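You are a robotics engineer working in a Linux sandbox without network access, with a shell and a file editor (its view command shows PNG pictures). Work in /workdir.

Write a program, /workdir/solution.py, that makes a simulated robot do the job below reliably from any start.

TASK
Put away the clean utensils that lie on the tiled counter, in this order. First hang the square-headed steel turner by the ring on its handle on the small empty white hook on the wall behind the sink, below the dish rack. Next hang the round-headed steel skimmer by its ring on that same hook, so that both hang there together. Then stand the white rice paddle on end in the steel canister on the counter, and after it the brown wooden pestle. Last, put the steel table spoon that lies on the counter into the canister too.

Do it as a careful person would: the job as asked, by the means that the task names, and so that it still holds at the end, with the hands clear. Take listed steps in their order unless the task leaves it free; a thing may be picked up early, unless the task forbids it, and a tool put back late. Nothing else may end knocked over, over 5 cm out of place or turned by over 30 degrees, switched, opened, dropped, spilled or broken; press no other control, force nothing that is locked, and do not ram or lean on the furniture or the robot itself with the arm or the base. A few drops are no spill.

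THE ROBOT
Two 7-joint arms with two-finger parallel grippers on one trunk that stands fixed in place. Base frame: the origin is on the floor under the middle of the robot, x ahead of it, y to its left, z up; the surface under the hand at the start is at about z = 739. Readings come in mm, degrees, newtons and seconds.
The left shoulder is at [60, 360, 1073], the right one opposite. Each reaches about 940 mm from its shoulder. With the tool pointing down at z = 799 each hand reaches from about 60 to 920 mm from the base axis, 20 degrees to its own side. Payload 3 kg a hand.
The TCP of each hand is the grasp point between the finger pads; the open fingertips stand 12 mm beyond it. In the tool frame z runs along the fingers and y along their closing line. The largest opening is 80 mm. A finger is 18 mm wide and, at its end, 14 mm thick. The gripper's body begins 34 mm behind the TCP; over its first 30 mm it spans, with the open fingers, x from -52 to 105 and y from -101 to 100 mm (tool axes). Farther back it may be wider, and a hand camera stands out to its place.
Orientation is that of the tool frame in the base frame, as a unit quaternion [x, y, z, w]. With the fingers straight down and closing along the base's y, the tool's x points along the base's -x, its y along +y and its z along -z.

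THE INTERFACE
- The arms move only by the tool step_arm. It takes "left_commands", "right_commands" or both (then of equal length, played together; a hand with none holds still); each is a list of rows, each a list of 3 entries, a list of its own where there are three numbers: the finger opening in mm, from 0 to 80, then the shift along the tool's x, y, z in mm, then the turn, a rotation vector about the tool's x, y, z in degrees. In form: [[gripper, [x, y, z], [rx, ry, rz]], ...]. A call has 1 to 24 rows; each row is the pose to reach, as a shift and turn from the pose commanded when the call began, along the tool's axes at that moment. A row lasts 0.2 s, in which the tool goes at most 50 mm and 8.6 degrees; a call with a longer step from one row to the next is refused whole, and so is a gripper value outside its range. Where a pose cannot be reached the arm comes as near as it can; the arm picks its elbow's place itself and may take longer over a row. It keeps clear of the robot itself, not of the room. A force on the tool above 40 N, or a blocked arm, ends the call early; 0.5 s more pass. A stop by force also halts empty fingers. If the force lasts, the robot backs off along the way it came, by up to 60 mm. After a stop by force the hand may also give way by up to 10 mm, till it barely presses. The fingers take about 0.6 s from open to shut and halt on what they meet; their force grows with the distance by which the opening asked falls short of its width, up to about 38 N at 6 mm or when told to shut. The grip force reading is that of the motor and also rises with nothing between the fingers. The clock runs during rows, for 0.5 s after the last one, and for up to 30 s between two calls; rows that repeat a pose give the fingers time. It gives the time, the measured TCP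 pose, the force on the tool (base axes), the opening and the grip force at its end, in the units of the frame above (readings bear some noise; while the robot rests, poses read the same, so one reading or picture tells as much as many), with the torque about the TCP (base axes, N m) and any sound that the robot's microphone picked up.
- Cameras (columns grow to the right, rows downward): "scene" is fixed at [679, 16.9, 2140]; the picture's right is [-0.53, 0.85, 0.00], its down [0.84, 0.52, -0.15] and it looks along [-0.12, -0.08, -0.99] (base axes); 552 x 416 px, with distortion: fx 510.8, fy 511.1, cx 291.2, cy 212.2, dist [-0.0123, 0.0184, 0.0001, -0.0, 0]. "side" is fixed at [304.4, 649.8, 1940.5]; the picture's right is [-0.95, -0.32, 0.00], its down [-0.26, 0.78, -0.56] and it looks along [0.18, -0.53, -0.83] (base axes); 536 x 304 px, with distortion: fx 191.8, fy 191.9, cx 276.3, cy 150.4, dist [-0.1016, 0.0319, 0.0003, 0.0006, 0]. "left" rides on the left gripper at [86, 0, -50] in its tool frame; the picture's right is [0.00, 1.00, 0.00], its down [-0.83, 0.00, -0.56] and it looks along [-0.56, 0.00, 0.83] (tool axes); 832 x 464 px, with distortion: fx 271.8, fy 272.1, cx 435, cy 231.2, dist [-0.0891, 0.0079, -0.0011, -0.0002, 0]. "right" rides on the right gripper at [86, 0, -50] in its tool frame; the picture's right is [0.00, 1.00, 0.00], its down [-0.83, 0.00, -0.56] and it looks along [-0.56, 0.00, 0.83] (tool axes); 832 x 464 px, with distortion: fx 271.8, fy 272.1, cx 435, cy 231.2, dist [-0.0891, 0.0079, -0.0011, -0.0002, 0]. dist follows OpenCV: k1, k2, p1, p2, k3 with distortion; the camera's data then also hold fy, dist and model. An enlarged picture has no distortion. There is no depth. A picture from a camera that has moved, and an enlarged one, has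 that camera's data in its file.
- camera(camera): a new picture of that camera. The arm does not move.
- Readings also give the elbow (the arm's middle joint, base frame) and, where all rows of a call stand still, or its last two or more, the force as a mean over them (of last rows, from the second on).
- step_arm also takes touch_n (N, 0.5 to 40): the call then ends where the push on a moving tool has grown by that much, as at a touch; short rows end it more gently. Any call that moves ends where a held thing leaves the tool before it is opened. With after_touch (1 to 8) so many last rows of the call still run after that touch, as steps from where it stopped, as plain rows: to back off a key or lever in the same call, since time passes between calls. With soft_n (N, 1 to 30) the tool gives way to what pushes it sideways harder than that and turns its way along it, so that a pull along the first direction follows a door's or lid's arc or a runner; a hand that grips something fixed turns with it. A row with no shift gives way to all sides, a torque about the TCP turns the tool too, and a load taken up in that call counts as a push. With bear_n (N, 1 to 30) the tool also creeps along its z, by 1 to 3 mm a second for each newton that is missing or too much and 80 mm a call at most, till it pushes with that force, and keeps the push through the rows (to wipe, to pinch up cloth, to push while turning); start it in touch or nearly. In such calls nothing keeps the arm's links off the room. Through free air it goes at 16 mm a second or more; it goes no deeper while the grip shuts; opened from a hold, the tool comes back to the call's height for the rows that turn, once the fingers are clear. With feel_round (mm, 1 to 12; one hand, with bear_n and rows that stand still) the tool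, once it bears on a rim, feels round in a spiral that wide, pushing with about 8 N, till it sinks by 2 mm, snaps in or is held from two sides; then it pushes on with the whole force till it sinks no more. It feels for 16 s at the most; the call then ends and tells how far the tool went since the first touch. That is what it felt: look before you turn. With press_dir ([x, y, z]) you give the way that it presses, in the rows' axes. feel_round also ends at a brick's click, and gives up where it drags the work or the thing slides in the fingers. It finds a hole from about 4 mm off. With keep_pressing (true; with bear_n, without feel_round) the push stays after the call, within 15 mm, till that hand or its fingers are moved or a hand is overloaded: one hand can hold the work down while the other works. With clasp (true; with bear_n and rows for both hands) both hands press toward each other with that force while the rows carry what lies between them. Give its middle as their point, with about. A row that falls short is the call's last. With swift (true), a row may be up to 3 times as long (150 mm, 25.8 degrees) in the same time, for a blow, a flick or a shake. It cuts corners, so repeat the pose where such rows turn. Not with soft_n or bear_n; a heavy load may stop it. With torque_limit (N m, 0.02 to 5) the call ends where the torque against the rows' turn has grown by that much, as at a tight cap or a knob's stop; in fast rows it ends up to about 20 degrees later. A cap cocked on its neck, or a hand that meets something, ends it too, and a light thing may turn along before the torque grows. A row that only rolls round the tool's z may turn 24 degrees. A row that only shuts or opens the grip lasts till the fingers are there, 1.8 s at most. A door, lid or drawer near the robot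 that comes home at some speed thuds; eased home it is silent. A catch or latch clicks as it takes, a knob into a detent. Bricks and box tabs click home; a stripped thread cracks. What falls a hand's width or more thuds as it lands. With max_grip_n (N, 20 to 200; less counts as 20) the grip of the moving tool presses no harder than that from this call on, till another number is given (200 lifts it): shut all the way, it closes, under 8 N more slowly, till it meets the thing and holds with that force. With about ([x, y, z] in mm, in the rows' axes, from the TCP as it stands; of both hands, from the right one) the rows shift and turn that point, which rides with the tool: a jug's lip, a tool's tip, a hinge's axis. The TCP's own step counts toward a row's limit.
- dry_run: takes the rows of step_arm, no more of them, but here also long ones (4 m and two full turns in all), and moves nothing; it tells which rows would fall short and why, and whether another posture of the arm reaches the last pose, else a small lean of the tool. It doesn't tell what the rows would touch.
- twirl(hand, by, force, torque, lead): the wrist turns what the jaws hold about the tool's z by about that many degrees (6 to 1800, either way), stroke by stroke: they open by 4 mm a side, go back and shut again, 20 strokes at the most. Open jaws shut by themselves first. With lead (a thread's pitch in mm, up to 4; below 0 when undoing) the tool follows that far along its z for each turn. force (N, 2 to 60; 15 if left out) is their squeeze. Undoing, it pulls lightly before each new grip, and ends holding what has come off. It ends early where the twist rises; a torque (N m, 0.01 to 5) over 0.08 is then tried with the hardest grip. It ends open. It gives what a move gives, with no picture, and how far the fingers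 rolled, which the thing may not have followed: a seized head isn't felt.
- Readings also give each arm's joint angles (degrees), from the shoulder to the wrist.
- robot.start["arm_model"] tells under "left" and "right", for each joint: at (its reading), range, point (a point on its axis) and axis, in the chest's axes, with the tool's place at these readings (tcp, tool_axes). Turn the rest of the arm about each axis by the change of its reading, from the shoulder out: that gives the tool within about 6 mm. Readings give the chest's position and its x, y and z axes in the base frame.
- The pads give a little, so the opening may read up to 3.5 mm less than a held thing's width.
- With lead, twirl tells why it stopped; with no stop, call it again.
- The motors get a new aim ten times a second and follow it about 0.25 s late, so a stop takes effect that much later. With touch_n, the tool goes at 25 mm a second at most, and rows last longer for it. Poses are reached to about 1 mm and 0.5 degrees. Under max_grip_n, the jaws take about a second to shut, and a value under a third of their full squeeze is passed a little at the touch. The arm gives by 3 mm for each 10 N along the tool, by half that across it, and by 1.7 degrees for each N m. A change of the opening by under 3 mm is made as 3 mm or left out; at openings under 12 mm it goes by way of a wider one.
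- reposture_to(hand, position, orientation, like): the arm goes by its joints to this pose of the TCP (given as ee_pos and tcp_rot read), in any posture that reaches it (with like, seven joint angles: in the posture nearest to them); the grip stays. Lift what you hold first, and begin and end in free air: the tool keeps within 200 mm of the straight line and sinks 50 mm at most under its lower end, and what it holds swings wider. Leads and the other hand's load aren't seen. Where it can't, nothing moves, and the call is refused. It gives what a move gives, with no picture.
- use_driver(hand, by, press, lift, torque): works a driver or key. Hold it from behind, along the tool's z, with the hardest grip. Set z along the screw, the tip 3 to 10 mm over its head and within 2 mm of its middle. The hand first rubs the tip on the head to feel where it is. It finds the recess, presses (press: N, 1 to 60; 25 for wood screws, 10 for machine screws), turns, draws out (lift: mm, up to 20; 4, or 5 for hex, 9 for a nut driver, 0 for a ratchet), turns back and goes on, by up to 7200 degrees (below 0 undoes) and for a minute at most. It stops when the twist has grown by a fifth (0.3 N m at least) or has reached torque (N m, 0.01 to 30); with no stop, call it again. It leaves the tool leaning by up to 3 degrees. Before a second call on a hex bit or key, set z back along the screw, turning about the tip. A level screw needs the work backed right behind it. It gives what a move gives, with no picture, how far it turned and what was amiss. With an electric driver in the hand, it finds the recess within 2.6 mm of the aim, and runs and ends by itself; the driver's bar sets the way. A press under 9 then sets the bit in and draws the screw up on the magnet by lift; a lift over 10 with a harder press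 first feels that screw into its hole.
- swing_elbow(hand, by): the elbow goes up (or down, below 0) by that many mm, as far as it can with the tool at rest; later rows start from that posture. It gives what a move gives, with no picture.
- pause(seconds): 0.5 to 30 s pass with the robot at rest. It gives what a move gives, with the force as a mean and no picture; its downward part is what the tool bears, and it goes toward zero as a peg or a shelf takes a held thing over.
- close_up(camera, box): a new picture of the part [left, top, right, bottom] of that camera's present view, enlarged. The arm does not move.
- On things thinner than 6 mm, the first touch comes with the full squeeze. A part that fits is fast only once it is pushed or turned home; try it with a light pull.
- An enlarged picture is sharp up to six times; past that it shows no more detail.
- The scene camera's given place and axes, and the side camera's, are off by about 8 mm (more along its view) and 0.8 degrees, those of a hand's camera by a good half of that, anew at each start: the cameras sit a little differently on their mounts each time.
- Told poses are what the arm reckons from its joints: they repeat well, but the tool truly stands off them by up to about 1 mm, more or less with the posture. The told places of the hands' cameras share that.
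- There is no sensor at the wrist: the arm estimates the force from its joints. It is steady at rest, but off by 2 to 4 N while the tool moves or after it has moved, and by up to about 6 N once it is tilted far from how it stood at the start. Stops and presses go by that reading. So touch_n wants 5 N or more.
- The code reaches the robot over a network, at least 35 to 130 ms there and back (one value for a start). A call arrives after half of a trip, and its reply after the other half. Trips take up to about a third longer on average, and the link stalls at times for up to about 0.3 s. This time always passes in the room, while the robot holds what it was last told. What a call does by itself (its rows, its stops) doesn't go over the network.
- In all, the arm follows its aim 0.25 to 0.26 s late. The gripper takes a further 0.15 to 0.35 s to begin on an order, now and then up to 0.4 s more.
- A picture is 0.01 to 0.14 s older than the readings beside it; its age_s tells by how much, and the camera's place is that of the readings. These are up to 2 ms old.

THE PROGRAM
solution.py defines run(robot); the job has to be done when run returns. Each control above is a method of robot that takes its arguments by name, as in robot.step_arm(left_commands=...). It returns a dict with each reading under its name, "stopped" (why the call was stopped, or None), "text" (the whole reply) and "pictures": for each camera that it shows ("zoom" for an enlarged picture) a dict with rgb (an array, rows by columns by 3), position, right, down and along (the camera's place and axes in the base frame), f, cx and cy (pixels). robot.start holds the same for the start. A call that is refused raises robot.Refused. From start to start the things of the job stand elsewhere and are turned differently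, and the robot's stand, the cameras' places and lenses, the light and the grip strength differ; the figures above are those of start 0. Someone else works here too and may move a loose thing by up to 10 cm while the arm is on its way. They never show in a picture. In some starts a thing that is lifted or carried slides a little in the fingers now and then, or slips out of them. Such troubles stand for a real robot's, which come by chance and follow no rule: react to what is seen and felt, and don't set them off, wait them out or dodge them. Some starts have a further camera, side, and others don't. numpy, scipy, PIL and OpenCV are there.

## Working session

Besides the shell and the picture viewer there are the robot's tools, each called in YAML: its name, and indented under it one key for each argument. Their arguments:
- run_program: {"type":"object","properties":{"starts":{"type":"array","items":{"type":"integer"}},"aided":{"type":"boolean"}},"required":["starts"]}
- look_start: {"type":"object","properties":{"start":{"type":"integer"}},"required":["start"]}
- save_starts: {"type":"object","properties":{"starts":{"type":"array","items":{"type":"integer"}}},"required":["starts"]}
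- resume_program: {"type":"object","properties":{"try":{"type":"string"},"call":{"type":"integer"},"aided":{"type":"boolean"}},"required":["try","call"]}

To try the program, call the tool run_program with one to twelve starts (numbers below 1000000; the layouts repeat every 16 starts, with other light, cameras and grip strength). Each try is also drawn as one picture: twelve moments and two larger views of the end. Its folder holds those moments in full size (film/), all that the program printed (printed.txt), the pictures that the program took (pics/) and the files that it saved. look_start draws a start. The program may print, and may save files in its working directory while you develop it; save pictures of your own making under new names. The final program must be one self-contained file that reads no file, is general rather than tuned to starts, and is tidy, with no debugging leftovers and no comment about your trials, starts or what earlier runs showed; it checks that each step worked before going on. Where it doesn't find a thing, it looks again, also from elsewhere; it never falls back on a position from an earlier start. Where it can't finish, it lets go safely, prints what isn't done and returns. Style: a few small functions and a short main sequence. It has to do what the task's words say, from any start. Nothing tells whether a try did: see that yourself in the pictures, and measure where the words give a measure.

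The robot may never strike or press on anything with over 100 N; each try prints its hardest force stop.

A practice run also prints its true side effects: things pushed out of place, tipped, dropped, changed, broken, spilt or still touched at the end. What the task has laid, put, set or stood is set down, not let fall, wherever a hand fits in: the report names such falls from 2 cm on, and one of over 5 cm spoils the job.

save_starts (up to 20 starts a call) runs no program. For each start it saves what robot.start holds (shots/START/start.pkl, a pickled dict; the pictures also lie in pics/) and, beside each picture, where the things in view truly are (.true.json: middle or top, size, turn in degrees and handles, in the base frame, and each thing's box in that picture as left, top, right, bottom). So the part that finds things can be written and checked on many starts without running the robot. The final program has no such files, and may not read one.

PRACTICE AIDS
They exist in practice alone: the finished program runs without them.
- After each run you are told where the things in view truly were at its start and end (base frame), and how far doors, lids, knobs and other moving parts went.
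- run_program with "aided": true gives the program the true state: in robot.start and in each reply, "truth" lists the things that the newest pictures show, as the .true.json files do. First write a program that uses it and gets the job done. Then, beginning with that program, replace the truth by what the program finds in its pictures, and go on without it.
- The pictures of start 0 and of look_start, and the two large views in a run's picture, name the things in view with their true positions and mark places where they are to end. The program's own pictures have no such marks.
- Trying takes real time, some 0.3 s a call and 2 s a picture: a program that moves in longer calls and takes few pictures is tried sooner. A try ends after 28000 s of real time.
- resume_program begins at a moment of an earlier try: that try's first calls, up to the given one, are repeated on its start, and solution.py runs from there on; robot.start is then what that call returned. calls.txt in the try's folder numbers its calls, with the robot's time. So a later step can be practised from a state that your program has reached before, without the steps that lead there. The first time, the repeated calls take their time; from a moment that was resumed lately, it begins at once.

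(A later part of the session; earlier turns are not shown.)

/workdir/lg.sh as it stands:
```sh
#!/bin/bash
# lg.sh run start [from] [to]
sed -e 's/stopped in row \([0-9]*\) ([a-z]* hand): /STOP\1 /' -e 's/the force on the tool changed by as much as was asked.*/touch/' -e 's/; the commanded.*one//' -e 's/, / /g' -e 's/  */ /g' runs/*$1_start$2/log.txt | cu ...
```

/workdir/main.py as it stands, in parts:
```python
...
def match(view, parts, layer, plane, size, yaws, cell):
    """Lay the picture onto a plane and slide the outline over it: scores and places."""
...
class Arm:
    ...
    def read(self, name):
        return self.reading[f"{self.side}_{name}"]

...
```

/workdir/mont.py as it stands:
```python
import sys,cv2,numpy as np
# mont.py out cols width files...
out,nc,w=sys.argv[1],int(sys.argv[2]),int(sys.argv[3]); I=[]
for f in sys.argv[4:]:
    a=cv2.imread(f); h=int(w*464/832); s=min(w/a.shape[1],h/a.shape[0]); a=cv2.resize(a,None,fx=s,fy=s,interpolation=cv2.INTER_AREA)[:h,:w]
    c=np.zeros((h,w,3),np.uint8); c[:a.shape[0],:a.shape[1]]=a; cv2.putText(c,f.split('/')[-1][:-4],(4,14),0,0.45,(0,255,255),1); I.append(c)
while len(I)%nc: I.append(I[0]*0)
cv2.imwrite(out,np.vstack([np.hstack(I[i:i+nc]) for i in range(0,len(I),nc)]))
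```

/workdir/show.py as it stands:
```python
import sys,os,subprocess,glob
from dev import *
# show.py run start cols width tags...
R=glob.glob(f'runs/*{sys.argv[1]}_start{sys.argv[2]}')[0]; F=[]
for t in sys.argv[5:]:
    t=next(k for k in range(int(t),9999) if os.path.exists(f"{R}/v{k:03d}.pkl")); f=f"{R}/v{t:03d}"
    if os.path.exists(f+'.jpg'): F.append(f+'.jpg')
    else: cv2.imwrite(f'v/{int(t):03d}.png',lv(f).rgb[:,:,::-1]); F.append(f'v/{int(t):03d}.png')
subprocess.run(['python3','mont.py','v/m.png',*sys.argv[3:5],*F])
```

View /workdir/v/m.png

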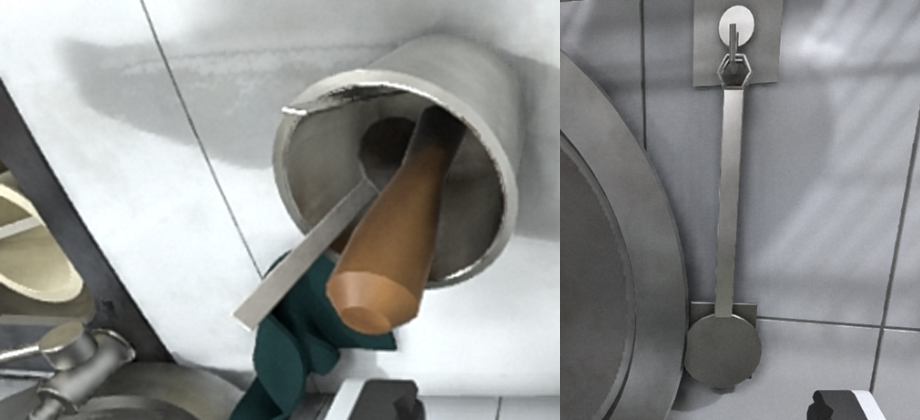

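run_program:
  starts: [112,113,114,115,116,117]

```text
start 112: the program ran to its end; ended at 618 s after 360 calls; force stops 0; side effects: none; picture: runs/026_start112/film.png
truly, at the start (base frame, mm): steel turner middle [561.0, -30.0, 741.0], turned -90.0 degrees; white hook top [871.0, -454.0, 1175.0], turned -90.0 degrees; steel skimmer middle [563.0, 100.0, 741.0], turned -90.0 degrees; rice paddle middle [465.0, 229.0, 744.0], turned -178.0 degrees; rack pot top [684.0, 267.0, 743.0], turned 25.0 degrees; pestle middle [643.0, 413.0, 759.0], turned -90.0 degrees; table spoon middle [493.0, 580.0, 741.0], turned 4.0 degrees; steel canister middle [684.0, 267.0, 802.0], turned 25.0 degrees; rice bowl middle [760.0, -185.0, 1379.0], turned -90.0 degrees; rice bowl middle [760.0, -249.0, 1379.0], turned -90.0 degrees; rice bowl middle [760.0, -313.0, 1379.0], turned -90.0 degrees; steel dipper middle [852.0, 212.0, 1262.0], turned 0.0 degrees; rice bowl middle [760.0, -377.0, 1379.0], turned -90.0 degrees; tea cup middle [800.0, -173.0, 1603.0], turned -90.0 degrees; hand towel middle [862.0, 119.0, 1187.0], its own corners [[839.0, 165.0, 1139.0], [856.0, 54.0, 1051.0], [866.0, 122.0, 1367.0], [882.0, 164.0, 1130.0]], 19% lying open; rice bowl middle [765.0, -265.0, 1606.0], turned -90.0 degrees
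truly, at the end (base frame, mm): steel turner middle [880.0, -454.0, 1057.0], turned 86.0 degrees; steel skimmer middle [865.0, -454.0, 1054.0], turned 102.0 degrees; rice paddle middle [711.0, 227.0, 834.0], turned 122.0 degrees; rack pot top [684.0, 267.0, 743.0], turned 26.0 degrees; pestle middle [707.0, 266.0, 829.0], turned -35.0 degrees; table spoon middle [652.0, 243.0, 817.0], turned 92.0 degrees; steel canister middle [684.0, 267.0, 802.0], turned 26.0 degrees; bag of garlic middle [789.0, 672.0, 1160.0], turned -90.0 degrees; hand towel middle [866.0, 485.0, 1158.0], its own corners [[851.0, 550.0, 1059.0], [864.0, 418.0, 1107.0], [875.0, 428.0, 1069.0], [885.0, 546.0, 1107.0]], 17% lying open; plastic colander middle [766.0, 570.0, 774.0], turned -90.0 degrees; steel dipper middle [852.0, 212.0, 1262.0], turned 0.0 degrees; kitchen tap spout middle [786.0, -260.0, 976.0], turned to 0.0 degrees (shut -45.0, open 25.0); small cup middle [720.0, -442.0, 1353.0], turned 110.0 degrees
truly, parts that move: kitchen tap spout turns from -45 (shut) to 25 (open) degrees: 0 at the start, 0 to 0 on the way, 0 at the end; kitchen tap lever turns from 0 (shut) to 50 (open) degrees: 0 at the start, 0 to 0 on the way, 0 at the end
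All five utensils are put away.

start 113: the program ran to its end; ended at 647 s after 327 calls; force stops 0; side effects: none; picture: runs/026_start113/film.png
truly, at the start (base frame, mm): steel turner middle [611.0, -80.0, 741.0], turned -90.0 degrees; white hook top [921.0, -504.0, 1175.0], turned -90.0 degrees; steel skimmer middle [613.0, 50.0, 741.0], turned -90.0 degrees; rice paddle middle [515.0, 222.0, 744.0], turned -177.0 degrees; rack pot top [715.0, 213.0, 743.0], turned 31.0 degrees; pestle middle [693.0, 363.0, 759.0], turned -90.0 degrees; table spoon middle [536.0, 511.0, 741.0], turned 100.0 degrees; steel canister middle [715.0, 213.0, 802.0], turned 31.0 degrees; rice bowl middle [810.0, -235.0, 1379.0], turned -90.0 degrees; rice bowl middle [810.0, -299.0, 1379.0], turned -90.0 degrees; rice bowl middle [810.0, -363.0, 1379.0], turned -90.0 degrees; steel dipper middle [902.0, 162.0, 1262.0], turned 0.0 degrees
truly, at the end (base frame, mm): steel turner middle [928.0, -504.0, 1057.0], turned 96.0 degrees; white hook top [921.0, -504.0, 1175.0], turned -90.0 degrees; steel skimmer middle [920.0, -504.0, 1054.0], turned 99.0 degrees; rice paddle middle [742.0, 173.0, 834.0], turned 127.0 degrees; rack pot top [715.0, 213.0, 743.0], turned 31.0 degrees; pestle middle [736.0, 210.0, 829.0], turned -41.0 degrees; table spoon middle [701.0, 185.0, 814.0], turned 123.0 degrees; steel canister middle [715.0, 213.0, 802.0], turned 31.0 degrees; hand towel middle [916.0, 435.0, 1158.0], its own corners [[901.0, 500.0, 1059.0], [914.0, 368.0, 1107.0], [925.0, 378.0, 1069.0], [935.0, 496.0, 1107.0]], 17% lying open; bag of garlic middle [839.0, 622.0, 1160.0], turned -90.0 degrees; plastic colander middle [816.0, 520.0, 774.0], turned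 -90.0 degrees; steel dipper middle [902.0, 162.0, 1262.0], turned 0.0 degrees
truly, parts that move: kitchen tap spout turns from -45 (shut) to 25 (open) degrees: 0 at the start, 0 to 0 on the way, 0 at the end; kitchen tap lever turns from 0 (shut) to 50 (open) degrees: 0 at the start, 0 to 0 on the way, 0 at the end
All five utensils are put away.

start 114: the program ran to its end; ended at 628 s after 337 calls; force stops 0; side effects: none; picture: runs/026_start114/film.png
truly, at the start (base frame, mm): steel turner middle [511.0, -80.0, 741.0], turned -90.0 degrees; white hook top [821.0, -504.0, 1175.0], turned -90.0 degrees; steel skimmer middle [513.0, 50.0, 741.0], turned -90.0 degrees; rice paddle middle [460.0, 191.0, 744.0], turned -85.0 degrees; rack pot top [626.0, 157.0, 743.0], turned -93.0 degrees; pestle middle [593.0, 363.0, 759.0], turned -90.0 degrees; table spoon middle [491.0, 529.0, 741.0], turned 54.0 degrees; steel canister middle [626.0, 157.0, 802.0], turned -93.0 degrees; rice bowl middle [710.0, -235.0, 1379.0], turned -90.0 degrees; rice bowl middle [710.0, -299.0, 1379.0], turned -90.0 degrees; rice bowl middle [710.0, -363.0, 1379.0], turned -90.0 degrees; steel dipper middle [802.0, 162.0, 1262.0], turned 0.0 degrees; rice bowl middle [710.0, -427.0, 1379.0], turned -90.0 degrees; towel loop middle [816.0, 72.0, 1381.0], turned -90.0 degrees; hand towel middle [816.0, 435.0, 1158.0], its own corners [[801.0, 500.0, 1059.0], [814.0, 368.0, 1107.0], [825.0, 378.0, 1069.0], [835.0, 496.0, 1107.0]], 17% lying open; small cup middle [670.0, -492.0, 1353.0], turned 110.0 degrees
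truly, at the end (base frame, mm): steel turner middle [831.0, -504.0, 1057.0], turned 99.0 degrees; white hook top [821.0, -504.0, 1175.0], turned -90.0 degrees; steel skimmer middle [817.0, -504.0, 1054.0], turned 100.0 degrees; rice paddle middle [655.0, 115.0, 836.0], turned 123.0 degrees; rack pot top [626.0, 157.0, 743.0], turned -93.0 degrees; pestle middle [648.0, 155.0, 829.0], turned -29.0 degrees; table spoon middle [617.0, 136.0, 805.0], turned 132.0 degrees; steel canister middle [626.0, 157.0, 802.0], turned -93.0 degrees; bag of garlic middle [739.0, 622.0, 1160.0], turned -90.0 degrees; hand towel middle [816.0, 435.0, 1158.0], its own corners [[801.0, 500.0, 1059.0], [814.0, 368.0, 1107.0], [825.0, 378.0, 1069.0], [835.0, 496.0, 1107.0]], 17% lying open; kitchen tap spout middle [736.0, -310.0, 976.0], turned to 0.0 degrees (shut -45.0, open 25.0); plastic colander middle [716.0, 520.0, 774.0], turned -90.0 degrees; steel dipper middle [802.0, 162.0, 1262.0], turned 0.0 degrees; rice bowl middle [710.0, -299.0, 1379.0], turned -90.0 degrees; rice bowl middle [710.0, -235.0, 1379.0], turned -90.0 degrees; small cup middle [670.0, -492.0, 1353.0], turned 110.0 degrees
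truly, parts that move: kitchen tap spout turns from -45 (shut) to 25 (open) degrees: 0 at the start, 0 to 0 on the way, 0 at the end; kitchen tap lever turns from 0 (shut) to 50 (open) degrees: 0 at the start, 0 to 0 on the way, 0 at the end
Trying again: the rice paddle has swung in the hand
All five utensils are put away.

start 115: the program ran to its end; ended at 618 s after 330 calls; force stops 0; side effects: none; picture: runs/026_start115/film.png
truly, at the start (base frame, mm): steel turner middle [561.0, 20.0, 741.0], turned -90.0 degrees; white hook top [871.0, -404.0, 1175.0], turned -90.0 degrees; steel skimmer middle [563.0, 150.0, 741.0], turned -90.0 degrees; rice paddle middle [491.0, 290.0, 744.0], turned 168.0 degrees; rack pot top [711.0, 307.0, 743.0], turned -81.0 degrees; pestle middle [643.0, 463.0, 759.0], turned -90.0 degrees; table spoon middle [439.0, 568.0, 741.0], turned 106.0 degrees; steel canister middle [711.0, 307.0, 802.0], turned -81.0 degrees; rice bowl middle [760.0, -135.0, 1379.0], turned -90.0 degrees; rice bowl middle [760.0, -199.0, 1379.0], turned -90.0 degrees; steel dipper middle [852.0, 262.0, 1262.0], turned 0.0 degrees; rice bowl middle [760.0, -263.0, 1379.0], turned -90.0 degrees; hand towel middle [862.0, 169.0, 1187.0], its own corners [[839.0, 215.0, 1139.0], [856.0, 104.0, 1051.0], [866.0, 172.0, 1367.0], [882.0, 214.0, 1130.0]], 19% lying open; rice bowl middle [760.0, -327.0, 1379.0], turned -90.0 degrees; towel loop middle [866.0, 172.0, 1381.0], turned -90.0 degrees; hand towel middle [866.0, 535.0, 1158.0], its own corners [[851.0, 600.0, 1059.0], [864.0, 468.0, 1107.0], [875.0, 478.0, 1069.0], [885.0, 596.0, 1107.0]], 17% lying open
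truly, at the end (base frame, mm): steel turner middle [879.0, -404.0, 1057.0], turned 97.0 degrees; white hook top [871.0, -404.0, 1175.0], turned -90.0 degrees; steel skimmer middle [870.0, -404.0, 1054.0], turned 99.0 degrees; rice paddle middle [739.0, 269.0, 834.0], turned 126.0 degrees; rack pot top [711.0, 307.0, 743.0], turned -81.0 degrees; pestle middle [733.0, 305.0, 829.0], turned -26.0 degrees; table spoon middle [703.0, 286.0, 806.0], turned 130.0 degrees; steel canister middle [711.0, 307.0, 802.0], turned -81.0 degrees; bag of garlic middle [789.0, 722.0, 1160.0], turned -90.0 degrees; hand towel middle [866.0, 535.0, 1158.0], its own corners [[851.0, 600.0, 1059.0], [864.0, 468.0, 1107.0], [875.0, 478.0, 1069.0], [885.0, 596.0, 1107.0]], 17% lying open; plastic colander middle [766.0, 620.0, 774.0], turned -90.0 degrees; steel dipper middle [852.0, 262.0, 1262.0], turned 0.0 degrees; kitchen tap spout middle [786.0, -210.0, 976.0], turned to 0.0 degrees (shut -45.0, open 25.0); small cup middle [720.0, -392.0, 1353.0], turned 110.0 degrees
truly, parts that move: kitchen tap spout turns from -45 (shut) to 25 (open) degrees: 0 at the start, 0 to 0 on the way, 0 at the end; kitchen tap lever turns from 0 (shut) to 50 (open) degrees: 0 at the start, 0 to 0 on the way, 0 at the end
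All five utensils are put away.

start 116: the program ran to its end; ended at 894 s after 497 calls; force stops 0; side effects: none; picture: runs/026_start116/film.png
truly, at the start (base frame, mm): steel turner middle [461.0, -30.0, 741.0], turned -90.0 degrees; white hook top [771.0, -454.0, 1175.0], turned -90.0 degrees; steel skimmer middle [463.0, 100.0, 741.0], turned -90.0 degrees; rice paddle middle [360.0, 225.0, 744.0], turned -139.0 degrees; rack pot top [606.0, 210.0, 743.0], turned 99.0 degrees; pestle middle [543.0, 413.0, 759.0], turned -90.0 degrees; table spoon middle [403.0, 541.0, 741.0], turned 43.0 degrees; steel canister middle [606.0, 210.0, 802.0], turned 99.0 degrees; rice bowl middle [660.0, -185.0, 1379.0], turned -90.0 degrees; rice bowl middle [660.0, -249.0, 1379.0], turned -90.0 degrees; rice bowl middle [660.0, -313.0, 1379.0], turned -90.0 degrees; rice bowl middle [660.0, -377.0, 1379.0], turned -90.0 degrees; steel dipper middle [752.0, 212.0, 1262.0], turned 0.0 degrees; towel loop middle [766.0, 122.0, 1381.0], turned -90.0 degrees; hand towel middle [762.0, 119.0, 1187.0], its own corners [[739.0, 165.0, 1139.0], [756.0, 54.0, 1051.0], [766.0, 122.0, 1367.0], [782.0, 164.0, 1130.0]], 19% lying open; small cup middle [620.0, -442.0, 1353.0], turned 110.0 degrees
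truly, at the end (base frame, mm): steel turner middle [780.0, -454.0, 1057.0], turned 95.0 degrees; steel skimmer middle [769.0, -454.0, 1054.0], turned 99.0 degrees; rice paddle middle [634.0, 172.0, 834.0], turned 131.0 degrees; rack pot top [606.0, 210.0, 743.0], turned 99.0 degrees; pestle middle [628.0, 208.0, 829.0], turned -23.0 degrees; table spoon middle [603.0, 188.0, 807.0], turned 132.0 degrees; steel canister middle [606.0, 210.0, 802.0], turned 99.0 degrees; kitchen tap spout middle [686.0, -260.0, 976.0], turned to 0.0 degrees (shut -45.0, open 25.0); bag of garlic middle [689.0, 672.0, 1160.0], turned -90.0 degrees; hand towel middle [766.0, 485.0, 1158.0], its own corners [[751.0, 550.0, 1059.0], [764.0, 418.0, 1107.0], [775.0, 428.0, 1069.0], [785.0, 546.0, 1107.0]], 17% lying open; small cup middle [620.0, -442.0, 1353.0], turned 110.0 degrees; plastic colander middle [667.0, 572.0, 774.0], turned -90.0 degrees; rice bowl middle [660.0, -313.0, 1379.0], turned -90.0 degrees; rice bowl middle [660.0, -249.0, 1379.0], turned -90.0 degrees; rice bowl middle [660.0, -377.0, 1379.0], turned -90.0 degrees; steel dipper middle [752.0, 212.0, 1262.0], turned 0.0 degrees
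truly, parts that move: kitchen tap spout turns from -45 (shut) to 25 (open) degrees: 0 at the start, 0 to 0 on the way, 0 at the end; kitchen tap lever turns from 0 (shut) to 50 (open) degrees: 0 at the start, 0 to 0 on the way, 0 at the end
Trying again: the rice paddle is not in the hand
Trying again: the rice paddle is not in the hand
Trying again: the rice paddle is not in the hand
Trying again: the rice paddle does not lie in the hand as it should
Trying again: the rice paddle is not in the hand
Trying again: the rice paddle is not in the hand
All five utensils are put away.

start 117: the program ran to its end; ended at 594 s after 337 calls; force stops 0; side effects: none; picture: runs/026_start117/film.png
truly, at the start (base frame, mm): steel turner middle [511.0, -80.0, 741.0], turned -90.0 degrees; white hook top [821.0, -504.0, 1175.0], turned -90.0 degrees; steel skimmer middle [513.0, 50.0, 741.0], turned -90.0 degrees; rice paddle middle [441.0, 175.0, 744.0], turned 137.0 degrees; rack pot top [664.0, 227.0, 743.0], turned 89.0 degrees; pestle middle [593.0, 362.0, 759.0], turned -90.0 degrees; table spoon middle [413.0, 346.0, 741.0], turned 52.0 degrees; steel canister middle [664.0, 227.0, 802.0], turned 89.0 degrees; rice bowl middle [710.0, -235.0, 1379.0], turned -90.0 degrees; rice bowl middle [710.0, -299.0, 1379.0], turned -90.0 degrees; rice bowl middle [710.0, -363.0, 1379.0], turned -90.0 degrees; steel dipper middle [802.0, 162.0, 1262.0], turned 0.0 degrees; rice bowl middle [710.0, -427.0, 1379.0], turned -90.0 degrees; towel loop middle [816.0, 72.0, 1381.0], turned -90.0 degrees; hand towel middle [816.0, 435.0, 1158.0], its own corners [[801.0, 499.0, 1059.0], [814.0, 367.0, 1107.0], [825.0, 378.0, 1069.0], [835.0, 495.0, 1107.0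]], 17% lying open; small cup middle [670.0, -493.0, 1353.0], turned 110.0 degrees
truly, at the end (base frame, mm): steel turner middle [830.0, -504.0, 1057.0], turned 99.0 degrees; white hook top [821.0, -504.0, 1175.0], turned -90.0 degrees; steel skimmer middle [819.0, -505.0, 1054.0], turned 100.0 degrees; rice paddle middle [691.0, 188.0, 834.0], turned 121.0 degrees; rack pot top [664.0, 227.0, 743.0], turned 89.0 degrees; pestle middle [687.0, 226.0, 829.0], turned -32.0 degrees; table spoon middle [650.0, 199.0, 813.0], turned 119.0 degrees; steel canister middle [664.0, 227.0, 802.0], turned 89.0 degrees; bag of garlic middle [739.0, 622.0, 1160.0], turned -90.0 degrees; hand towel middle [816.0, 435.0, 1158.0], its own corners [[801.0, 499.0, 1059.0], [814.0, 367.0, 1107.0], [825.0, 378.0, 1069.0], [835.0, 495.0, 1107.0]], 17% lying open; kitchen tap spout middle [736.0, -310.0, 976.0], turned to 0.0 degrees (shut -45.0, open 25.0); plastic colander middle [717.0, 520.0, 774.0], turned -90.0 degrees; steel dipper middle [802.0, 162.0, 1262.0], turned 0.0 degrees; rice bowl middle [710.0, -299.0, 1379.0], turned -90.0 degrees; rice bowl middle [710.0, -235.0, 1379.0], turned -90.0 degrees; small cup middle [670.0, -493.0, 1353.0], turned 110.0 degrees
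truly, parts that move: kitchen tap spout turns from -45 (shut) to 25 (open) degrees: 0 at the start, 0 to 0 on the way, 0 at the end; kitchen tap lever turns from 0 (shut) to 50 (open) degrees: 0 at the start, 0 to 0 on the way, 0 at the end; infrared hob dial turns from 0 (shut) to 180 (open) degrees: 0 at the start, 0 to 0 on the way, 0 at the end
All five utensils are put away.
```

```bash
cd /workdir
cat main.py tail.py > solution.py; python3 -c "import solution"
```

```text
(no output)
```

run_program:
  starts: [116]
  aided: true

```text
start 116: the program ran to its end; ended at 575 s after 604 calls; force stops 0; side effects: rice paddle on the floor; picture: runs/027_start116/film.png
truly, at the start (base frame, mm): steel turner middle [461.0, -30.0, 741.0], turned -90.0 degrees; white hook top [771.0, -454.0, 1175.0], turned -90.0 degrees; steel skimmer middle [463.0, 100.0, 741.0], turned -90.0 degrees; rice paddle middle [360.0, 225.0, 744.0], turned -139.0 degrees; rack pot top [606.0, 210.0, 743.0], turned 99.0 degrees; pestle middle [543.0, 413.0, 759.0], turned -90.0 degrees; table spoon middle [403.0, 541.0, 741.0], turned 43.0 degrees; steel canister middle [606.0, 210.0, 802.0], turned 99.0 degrees; rice bowl middle [660.0, -185.0, 1379.0], turned -90.0 degrees; rice bowl middle [660.0, -249.0, 1379.0], turned -90.0 degrees; rice bowl middle [660.0, -313.0, 1379.0], turned -90.0 degrees; rice bowl middle [660.0, -377.0, 1379.0], turned -90.0 degrees; steel dipper middle [752.0, 212.0, 1262.0], turned 0.0 degrees; towel loop middle [766.0, 122.0, 1381.0], turned -90.0 degrees; hand towel middle [762.0, 119.0, 1187.0], its own corners [[739.0, 165.0, 1139.0], [756.0, 54.0, 1051.0], [766.0, 122.0, 1367.0], [782.0, 164.0, 1130.0]], 19%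 lying open; small cup middle [620.0, -442.0, 1353.0], turned 110.0 degrees
truly, at the end (base frame, mm): steel turner middle [774.0, -454.0, 1056.0], turned 100.0 degrees; steel skimmer middle [769.0, -454.0, 1054.0], turned 99.0 degrees; rice paddle middle [232.0, 125.0, 5.0], turned 103.0 degrees; rack pot top [606.0, 210.0, 743.0], turned 99.0 degrees; pestle middle [543.0, 413.0, 759.0], turned -90.0 degrees; table spoon middle [403.0, 541.0, 741.0], turned 43.0 degrees; steel canister middle [606.0, 210.0, 802.0], turned 99.0 degrees; kitchen tap spout middle [686.0, -260.0, 976.0], turned to 0.0 degrees (shut -45.0, open 25.0); bag of garlic middle [689.0, 672.0, 1160.0], turned -90.0 degrees; hand towel middle [766.0, 485.0, 1158.0], its own corners [[751.0, 550.0, 1059.0], [764.0, 418.0, 1107.0], [775.0, 428.0, 1069.0], [785.0, 546.0, 1107.0]], 17% lying open; small cup middle [620.0, -442.0, 1353.0], turned 110.0 degrees; plastic colander middle [666.0, 570.0, 774.0], turned -90.0 degrees; rice bowl middle [660.0, -313.0, 1379.0], turned -90.0 degrees; rice bowl middle [660.0, -249.0, 1379.0], turned -90.0 degrees; rice bowl middle [660.0, -377.0, 1379.0], turned -90.0 degrees; steel dipper middle [752.0, 212.0, 1262.0], turned 0.0 degrees
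truly, parts that move: kitchen tap spout turns from -45 (shut) to 25 (open) degrees: 0 at the start, 0 to 0 on the way, 0 at the end; kitchen tap lever turns from 0 (shut) to 50 (open) degrees: 0 at the start, 0 to 0 on the way, 0 at the end
Trying again: the rice paddle is not in the hand
Trying again: the rice paddle is not seen in its place
Trying again: the rice paddle is not seen in its place
Trying again: the rice paddle is not seen in its place
Trying again: the rice paddle is not seen in its place
Trying again: the rice paddle is not seen in its place
Trying again: the rice paddle is not seen in its place
Trying again: the rice paddle is not seen in its place
Trying again: the rice paddle is not seen in its place
Trying again: the rice paddle is not seen in its place
Stopped: the rice paddle could not be put away. Not put away: rice paddle, pestle, spoon.
```

```bash
cd /workdir && cp main.py solution.py; ./lg.sh 027 116 | awk '/rice|paddle|>grip|left the|TROUBLE/' | grep -v "survey\|look_for" | cut -c1-175 | sed -n 5,60p
```

```text
 291.1 like fetch>take>grasp paddle v145 (431.5 287.4 747.0 | -0.0 -0.0 -138.7) [0.98 0.86] 0.89 TRUE [-0.1 -0.2 -3. ] tilt 0/-0 age 0
 303.1 #151 l take>grasp>grip (421.7 278.6 755.4 | y17.3) p40 [0 29 6 133 14 56 11] F [0.6 0.8 5.3] gap 1.8 
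 304.7 #152 l check_hold>let_go>grip (421.6 278.6 755.5 | y17.1) p40 [0 29 6 133 14 57 11] F [1.0 -0.2 0.5] gap 37.6 @@ heard: thud
 304.7 !! TROUBLE the rice paddle is not in the hand
 575.2 !! TROUBLE the rice paddle could not be put away
```

```bash
cd /workdir
./lg.sh 027 116 | sed -n '/#137 /,/#155 /p' | cut -c1-170; python3 show.py 027 116 2 560 139 145 156
```

```text
(no output)
```

View /workdir/v/m.png

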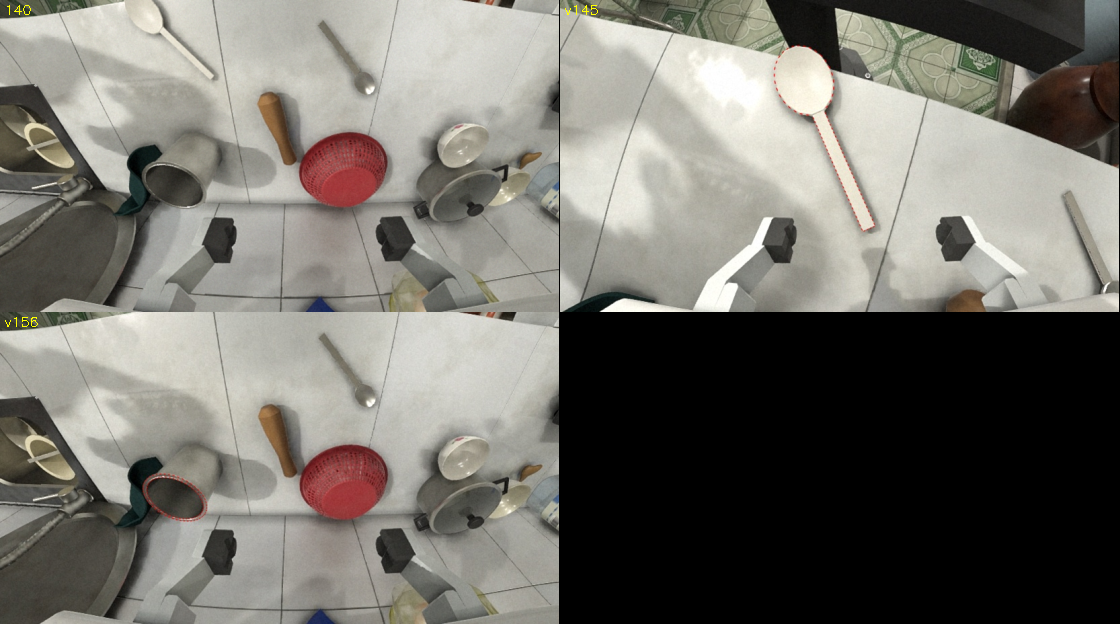

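```bash
cd /workdir && ./lg.sh 027 116 | awk '$1>=283 && $1<=320' | cut -c1-170; echo; for r in 021_start68; do ./lg.sh 021 68 | grep -A3 "grasp paddle" | cut -c1-150|head -4; done; sed -n '135,260p' runs/026_start116/calls.txt | awk '{printf "%s:%s:%s ",$1,$2,substr($4,1,2)}' | fold -w 200 | head -8
```

```text
 284.1 #133 r go_home (399.7 -300.3 1099.9 | y0.3) p-0 [-98 72 128 145 -48 95 55] F [-1.2 0.8 0.6] gap 79.9 
 285.0 #134 l fetch>go_home (450.4 447.6 1060.2 | y-0.0) p-0 [-8 -25 -4 146 -2 59 -11] F [-0.4 0.0 2.2] gap 80.1 
 285.0 like survey>spot>is_utensil paddle v136 (431.7 287.3 747.0 | -0.0 -0.0 -138.7) [0.94 0.88] 0.90 TRUE [ 0. -0.5 -3. ] tilt 0/-0 age 0
 285.0 like survey>spot>is_utensil pestle v137 (462.3 391.3 762.5 | -0.3 2.6 15.2) [0.99 0.99] 0.99 TRUE [-2.4 -0.3 0.3] tilt 92/3 age 0
 285.0 like survey>spot>is_utensil spoon v138 (343.4 485.4 740.5 | 1.2 -3.0 43.4) [0.86 0.91] 0.87 TRUE [ 1.4 -0.6 -4.1] tilt 3/-3 age 0
 285.0 like survey>spot>is_mouth canister v135 (604.9 211.4 864.0 | 0.0 0.0 0.0) [0.93 0.87] 0.88 TRUE [ 1.1 -1.4 0.5] tilt 0/-0 age 0
 287.0 #139 l fetch>look_for>move (450.4 447.6 1060.2 | y-0.0) p-0 [-8 -25 -4 146 -2 59 -11] F [-0.5 0.1 2.1] gap 80.1 
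 287.0 like look_for>spot>is_utensil paddle v141 (431.7 287.2 747.0 | -0.0 -0.0 -138.7) [0.96 0.87] 0.89 TRUE [-0.1 -0.6 -3. ] tilt 0/-0 age 0
 288.2 #142 l fetch>look_for>trip (450.4 447.6 1060.2 | y-0.0) p-0 [-8 -25 -4 146 -2 59 -11] F [-0.4 0.1 2.2] gap 80.1 
 288.2 dry ok
 291.1 #144 l fetch>take>move (421.1 277.5 819.3 | y17.3) p40 [0 20 6 135 14 64 13] F [1.0 -0.4 0.7] gap 80.1 
 291.1 like fetch>take>grasp paddle v145 (431.5 287.4 747.0 | -0.0 -0.0 -138.7) [0.98 0.86] 0.89 TRUE [-0.1 -0.2 -3. ] tilt 0/-0 age 0
 292.7 #146 l take>grasp>move (420.9 278.6 798.7 | y17.2) p40 [0 22 6 135 14 61 12] F [-0.5 1.5 0.3] gap 38.1 
 295.9 #147 l take>grasp>feel (421.3 278.3 759.9 | y17.3) p40 [0 28 6 133 14 56 12] F [0.0 -1.0 1.9] gap 38.1 
 299.0 #148 l grasp>bear>feel (421.2 278.2 754.3 | y17.2) p40 [0 29 6 133 14 56 11] F [0.2 -0.1 2.3] gap 38.1 STOP13 touch
 301.1 #149 l grasp>bear>feel (420.9 278.1 754.4 | y17.1) p40 [0 30 6 133 14 56 11] F [0.1 0.1 2.0] gap 38.1 STOP7 touch
 301.9 #150 l grasp>bear>move (421.1 278.2 754.4 | y17.1) p40 [0 30 6 133 14 56 11] F [0.4 -0.1 1.5] gap 38.1 
 303.1 #151 l take>grasp>grip (421.7 278.6 755.4 | y17.3) p40 [0 29 6 133 14 56 11] F [0.6 0.8 5.3] gap 1.8 
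 304.7 #152 l check_hold>let_go>grip (421.6 278.6 755.5 | y17.1) p40 [0 29 6 133 14 57 11] F [1.0 -0.2 0.5] gap 37.6 @@ heard: thud
 304.7 !! TROUBLE the rice paddle is not in the hand
 310.1 #153 l fetch>take>trip (420.0 278.5 792.3 | y17.2) p40 [0 23 6 135 14 60 12] F [1.2 0.6 -0.4] gap 37.6 
 313.5 #154 l fetch>take>trip (448.2 447.8 1059.8 | y-0.0) p-0 [-8 -26 -5 147 -2 59 -11] F [-0.9 -1.6 0.9] gap 37.6 
 314.8 #155 l fetch>go_home (448.9 447.0 1060.0 | y-0.0) p-0 [-8 -26 -5 146 -2 59 -11] F [-1.0 0.1 2.3] gap 80.1 
 314.8 like survey>spot>is_utensil paddle v157 (446.8 277.5 747.0 | -0.0 -0.0 -139.8) [0.07 0.12] 0.08 TRUE [ 167.5 -22.1 -742. ] tilt 0/-0 age 0
 314.8 like survey>spot>is_utensil paddle v158 (633.2 463.9 747.0 | -0.0 -0.0 -154.9) [0.5 0.84] 0.58 TRUE [ 412.1 136.4 -742. ] tilt 0/-0 age 0
 314.8 like survey>spot>is_utensil paddle v159 (453.3 415.5 747.0 | 0.0 0.0 9.1) [0.55 0.48] 0.50 TRUE [-359.6 -251.7 -742. ] tilt 0/-0 age 0
 314.8 like survey>spot>is_utensil paddle v160 (342.9 484.3 747.0 | 0.0 0.0 43.6) [0.9 0.16] 0.35 TRUE [-423.2 -183.6 -742. ] tilt 0/-0 age 0
 314.8 like survey>spot>is_utensil pestle v161 (462.5 391.3 762.5 | -0.3 2.6 15.3) [0.99 0.98] 0.99 TRUE [-2.6 -0.3 0.3] tilt 92/3 age 0
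 314.8 like survey>spot>is_utensil spoon v162 (343.5 485.5 740.5 | 1.2 -3.0 43.4) [0.85 0.85] 0.85 TRUE [ 1.3 -0.5 -4. ] tilt 3/-3 age 0
 314.8 like survey>spot>is_mouth canister v156 (604.9 211.4 864.0 | 0.0 0.0 0.0) [0.88 0.85] 0.86 TRUE [ 1.1 -1.4 0.5] tilt 0/-0 age 0
 318.1 #163 l survey>look_for>move (358.5 446.7 1058.8 | y-0.0) p-0 [-10 -44 -6 160 -4 64 -12] F [2.4 -0.8 2.4] gap 80.1 
 318.1 like look_for>spot>is_utensil paddle v165 (436.1 282.8 747.0 | -0.0 -0.0 -135.9) [0.02 0.18] 0.06 TRUE [ 161.4 -28.8 -742. ] tilt 0/-0 age 0
 318.1 like look_for>spot>is_utensil paddle v166 (457.1 415.0 747.0 | 0.0 0.0 9.2) [0.58 0.39] 0.44 TRUE [-363.5 -250.4 -742. ] tilt 0/-0 age 0
 318.1 like look_for>spot>is_utensil paddle v167 (342.0 485.8 747.0 | 0.0 0.0 43.1) [0.89 0.21] 0.38 TRUE [-421.8 -188.3 -742. ] tilt 0/-0 age 0
 318.1 like look_for>spot>is_utensil paddle v168 (633.4 466.9 747.0 | -0.0 -0.0 -154.0) [0.42 0.72] 0.49 TRUE [ 415.6 131.7 -742. ] tilt 0/-0 age 0

 287.4 like fetch>take>grasp paddle v145 (433.4 287.8 747.0 | -0.0 -0.0 -139.2) [0.97 0.85] 0.88 TRUE [ 1.6 -0.5 -3. ] tilt 0/-0 age 0
 289.2 #146 l take>grasp>move (423.1 277.9 799.1 | y17.1) p40 [0 23 6 134 14 62 12] F [-0.1 0.9 -1.9] gap 37.7 
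 292.6 #147 l take>grasp>feel (422.9 278.2 760.1 | y17.1) p40 [0 29 6 133 14 57 11] F [0.9 1.0 -1.1] gap 37.7 
 295.6 #148 l grasp>bear>feel (423.2 278.3 754.2 | y16.9) p40 [0 30 6 132 14 56 11] F [1.5 1.5 -0.7] gap 37.7 STOP12 touch
135:286.7:ca 136:286.8:cl 137:287.1:cl 138:287.5:cl 139:288.6:st 140:288.8:ca 141:288.9:cl 142:289.9:st 143:290.1:dr 144:295.1:st 145:295.2:ca 146:296.7:st 147:299.9:st 148:302.5:st 149:303.3:st 150:3
04.5:st 151:309.8:st 152:315.2:st 153:316.1:dr 154:316.4:dr 155:320.4:st 156:324.9:st 157:327.3:st 158:328.1:st 159:329.3:st 160:334.7:st 161:340.1:st 162:341.8:st 163:343.2:re 164:343.3:ca 165:343.5:
cl 166:344.0:cl 167:344.3:cl 168:345.5:st 169:345.6:ca 170:345.6:cl 171:346.7:st 172:346.8:dr 173:351.6:st 174:351.8:ca 175:353.4:st 176:356.8:st 177:360.0:st 178:362.2:st 179:363.0:st 180:364.4:st 18
1:364.5:ca 182:364.6:cl 183:369.9:st 184:375.3:st 185:376.3:st 186:377.5:st 187:379.1:st 188:379.1:ca 189:379.3:cl 190:379.5:cl 191:379.8:cl 192:380.9:st 193:381.0:ca 194:381.1:cl 195:382.1:st 196:382
.2:dr 197:387.0:st 198:387.1:ca 199:388.5:st 200:391.9:st 201:395.0:st 202:396.9:st 203:397.6:st 204:398.8:st 205:398.9:ca 206:399.1:cl 207:404.7:st 208:406.6:st 209:410.6:st 210:411.9:st 211:413.7:st
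 212:413.8:ca 213:414.0:cl 214:414.2:cl 215:414.5:cl 216:415.7:st 217:415.8:ca 218:415.9:cl 219:416.9:st 220:417.0:dr 221:421.6:st 222:421.7:ca 223:423.3:st 224:426.5:st 225:429.5:st 226:431.7:st 227:
432.5:st 228:433.7:st 229:433.8:ca 230:433.9:cl 231:439.6:st 232:444.6:st 233:445.8:st 234:447.1:st 235:447.2:ca 236:447.3:cl 237:447.6:cl 238:448.0:cl 239:449.1:st 240:449.2:ca 241:449.3:cl 242:450.3
:st 243:450.4:dr 244:455.0:st 245:455.1:ca 246:456.6:st 247:459.8:st 248:462.9:st 249:464.9:st 250:465.7:st 251:466.9:st 252:467.0:ca 253:467.1:cl 254:467.5:cl 255:468.9:st 256:474.3:st 257:479.3:st 2
```

```bash
cd /workdir && cat > solution.py <<'E'
def run(robot):
    def see(tag, r=None):
        t = [t for t in robot.camera(camera="left")["truth"] if t["name"] == "rice paddle"]
        print(tag, r and (r["left_finger_gap"], r["left_finger_force"], r["left_wrist_force"]), t and (t[0]["centre"], t[0]["yaw"], t[0]["tilt"], t[0].get("size")))
    see("before")
    for o in (30, 24, 20, 16, 13, 9, 0):
        see(o, robot.step_arm(left_commands=[[o, [0, 0, 0], [0, 0, 0]]]))
E
```

```text
(no output)
```

resume_program:
  try: "027_start116"
  call: 150
  aided: true

```text
start 116: the program ran to its end; ended at 310 s after 15 calls; force stops 0; side effects: rice paddle is still touched; picture: runs/028_start116/film.png
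truly, at the start (base frame, mm): steel turner middle [461.0, -30.0, 741.0], turned -90.0 degrees; white hook top [771.0, -454.0, 1175.0], turned -90.0 degrees; steel skimmer middle [463.0, 100.0, 741.0], turned -90.0 degrees; rice paddle middle [360.0, 225.0, 744.0], turned -139.0 degrees; rack pot top [606.0, 210.0, 743.0], turned 99.0 degrees; pestle middle [543.0, 413.0, 759.0], turned -90.0 degrees; table spoon middle [403.0, 541.0, 741.0], turned 43.0 degrees; steel canister middle [606.0, 210.0, 802.0], turned 99.0 degrees; rice bowl middle [660.0, -185.0, 1379.0], turned -90.0 degrees; rice bowl middle [660.0, -249.0, 1379.0], turned -90.0 degrees; rice bowl middle [660.0, -313.0, 1379.0], turned -90.0 degrees; rice bowl middle [660.0, -377.0, 1379.0], turned -90.0 degrees; steel dipper middle [752.0, 212.0, 1262.0], turned 0.0 degrees; towel loop middle [766.0, 122.0, 1381.0], turned -90.0 degrees; hand towel middle [762.0, 119.0, 1187.0], its own corners [[739.0, 165.0, 1139.0], [756.0, 54.0, 1051.0], [766.0, 122.0, 1367.0], [782.0, 164.0, 1130.0]], 19% lying open; small cup middle [620.0, -442.0, 1353.0], turned 110.0 degrees
truly, at the end (base frame, mm): steel turner middle [774.0, -454.0, 1056.0], turned 100.0 degrees; steel skimmer middle [769.0, -454.0, 1054.0], turned 99.0 degrees; rice paddle middle [340.0, 254.0, 742.0], turned -164.0 degrees; rack pot top [606.0, 210.0, 743.0], turned 99.0 degrees; pestle middle [543.0, 413.0, 759.0], turned -90.0 degrees; table spoon middle [403.0, 541.0, 741.0], turned 43.0 degrees; steel canister middle [606.0, 210.0, 802.0], turned 99.0 degrees; kitchen tap spout middle [686.0, -260.0, 976.0], turned to 0.0 degrees (shut -45.0, open 25.0); small cup middle [620.0, -442.0, 1353.0], turned 110.0 degrees; dish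 rag middle [692.0, 29.0, 763.0], its own corners [[717.0, 117.0, 742.0], [711.0, -19.0, 742.0], [732.0, -31.0, 844.0], [581.0, 100.0, 744.0]], 43% lying open; rice bowl middle [660.0, -313.0, 1379.0], turned -90.0 degrees; plastic colander middle [666.0, 570.0, 774.0], turned -90.0 degrees; rice bowl middle [660.0, -249.0, 1379.0], turned -90.0 degrees; rice bowl middle [660.0, -377.0, 1379.0], turned -90.0 degrees; rice bowl middle [660.0, -185.0, 1379.0], turned -90.0 degrees; round serving tray middle [770.0, -177.0, 990.0], turned -90.0 degrees
truly, parts that move: kitchen tap spout turns from -45 (shut) to 25 (open) degrees: 0 at the start, 0 to 0 on the way, 0 at the end; kitchen tap lever turns from 0 (shut) to 50 (open) degrees: 0 at the start, 0 to 0 on the way, 0 at the end
before None ([360.0, 225.0, 744.0], -139.0, 0, [190.0, 55.0, 10.0])
30 (30.1, 0.1, [0.5, -0.1, 1.3]) ([360.0, 225.0, 744.0], -139.0, 0, [190.0, 55.0, 10.0])
24 (24.2, 0.0, [0.7, -0.2, 1.1]) ([360.0, 225.0, 744.0], -139.0, 0, [190.0, 55.0, 10.0])
20 (20.0, 0.1, [0.8, -0.1, 1.0]) ([360.0, 226.0, 743.0], -139.0, 1, [190.0, 55.0, 10.0])
16 (15.4, 0.9, [0.8, -0.3, 1.5]) ([358.0, 227.0, 742.0], -141.0, 3, [190.0, 55.0, 10.0])
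13 (11.9, 2.3, [0.7, -0.8, 1.3]) ([340.0, 254.0, 742.0], -164.0, 3, [190.0, 55.0, 10.0])
9 (11.0, 18.4, [0.7, -0.9, 1.3]) ([340.0, 254.0, 742.0], -164.0, 3, [190.0, 55.0, 10.0])
0 (10.8, 43.2, [0.8, -0.9, 1.3]) ([340.0, 254.0, 742.0], -164.0, 3, [190.0, 55.0, 10.0])
```

```bash
cd /workdir && cp main.py solution.py; cat > t28.py <<'E'
import re,glob,numpy as np
R=re.compile(r' *(\S+) #(\d+) ([lr]) (\S+) \((\S+) (\S+) (\S+) \| y(\S+)\) p(\S+) .* gap (\S+)(.*)')
rows=[]
for f in sorted(glob.glob('runs/0[12]*/log.txt')):
    L=open(f).read().split('\n'); last=None
    for i,l in enumerate(L):
        if m:=re.search(r'like \S*(?:take|grasp) (\w+) v\d+ \((\S+) (\S+) \S+ \| \S+ \S+ (\S+)\)',l): last=m
        if (m:=R.match(l)) and re.search('(take|grasp)>grip$',m[4]) and last and last[1] in('paddle','spoon'):
            sk=(float(m[8])-float(last[4])+90)%180-90; o=''
            if float(m[10])<5:
                for l2 in L[i:i+40]:
                    if (m3:=re.search(r'like \S*(?:is_utensil|spot) %s v\d+ \((\S+) (\S+) \S+ \| \S+ \S+ (\S+)\) \[.*?\] (\S+)'%last[1],l2)) and float(m3[4])>.72:
                        y=np.radians(float(last[4])); d=complex(float(m3[1])-float(last[2]),float(m3[2])-float(last[3]))*np.exp(-1j*y); o='LOST along %.0f across %.0f turn %.0f'%(d.real,d.imag,float(m3[3])-float(last[4])); break
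                else: o='LOST'
            elif (h:=re.search(r'hold change \((.*?)\)',' '.join(L[i+1:i+4]))): o=h[1]+' '+(re.findall(r'tilt \S+',' '.join(L[i+1:i+3])) or [''])[0]
            if abs(sk)>5 or 'LOST' in o: print(f[5:-8],last[1],'p'+m[9],'skew %.0f'%sk,'z',m[7],'gap',m[10],o)
E
python3 t28.py
```

```text
013_start28 paddle p0 skew -0 z 760.1 gap 0.0 LOST along -67 across -4 turn -9
013_start28 paddle p40 skew 12 z 754.1 gap 10.7 
014_start26 paddle p0 skew 0 z 760.0 gap 0.0 LOST along -76 across 7 turn -1
014_start26 paddle p0 skew 20 z 751.1 gap 10.9 
017_start36 paddle p40 skew -24 z 754.9 gap 10.7 3.1 0.5 -0.1 | -0.0 -0.4 -1.9 tilt 3/-0
017_start40 spoon p40 skew -12 z 754.5 gap 10.9 3.7 0.7 0.3 | -0.0 1.1 -2.5 tilt 4/-2
017_start47 spoon p40 skew -12 z 754.6 gap 10.9 2.8 -0.9 0.1 | 0.0 0.5 2.5 tilt 3/-2
019_start52 paddle p40 skew -24 z 755.1 gap 10.8 3.3 0.0 -0.0 | -0.0 -0.0 -0.3 tilt 9/-0
019_start52 spoon p7 skew 20 z 753.6 gap 11.0 
019_start56 spoon p40 skew 12 z 754.5 gap 10.6 2.2 -0.4 0.2 | 0.0 1.0 -0.8 tilt 4/-2
020_start50 paddle p40 skew -24 z 754.6 gap 11.0 1.2 2.3 0.0 | -0.0 0.2 -3.7 tilt 3/0
020_start50 spoon p6 skew 20 z 753.1 gap 11.0 
020_start57 spoon p40 skew 12 z 754.7 gap 10.8 8.1 -1.1 1.0 | -0.0 4.1 -0.8 tilt 179/1
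020_start58 paddle p40 skew -0 z 753.9 gap 0.0 LOST along 63 across -38 turn 1
020_start58 spoon p40 skew 12 z 754.5 gap 10.7 1.9 -0.8 0.2 | -0.0 0.7 -0.0 tilt 3/-3
020_start62 paddle p0 skew 0 z 751.8 gap 0.0 LOST along 57 across 73 turn 2
021_start68 paddle p40 skew -24 z 755.2 gap 10.8 4.9 -0.2 0.3 | -0.0 1.1 -3.4 tilt 3/2
021_start72 spoon p40 skew 24 z 754.7 gap 10.7 3.4 -0.3 0.0 | 0.0 0.2 3.9 tilt 4/-3
021_start74 paddle p40 skew -12 z 754.3 gap 10.8 6.9 -0.7 1.0 | -0.0 3.9 1.4 tilt 20/4
021_start74 spoon p40 skew 12 z 754.3 gap 11.2 2.1 -0.5 0.3 | 0.0 1.0 1.1 tilt 3/-2
021_start76 paddle p40 skew -0 z 754.3 gap 0.0 LOST along 50 across -56 turn 1
021_start79 spoon p40 skew -24 z 755.3 gap 10.9 6.9 0.2 0.2 | 0.0 0.8 -3.6 tilt 4/-2
027_start116 paddle p40 skew -24 z 755.4 gap 1.8 LOST
```

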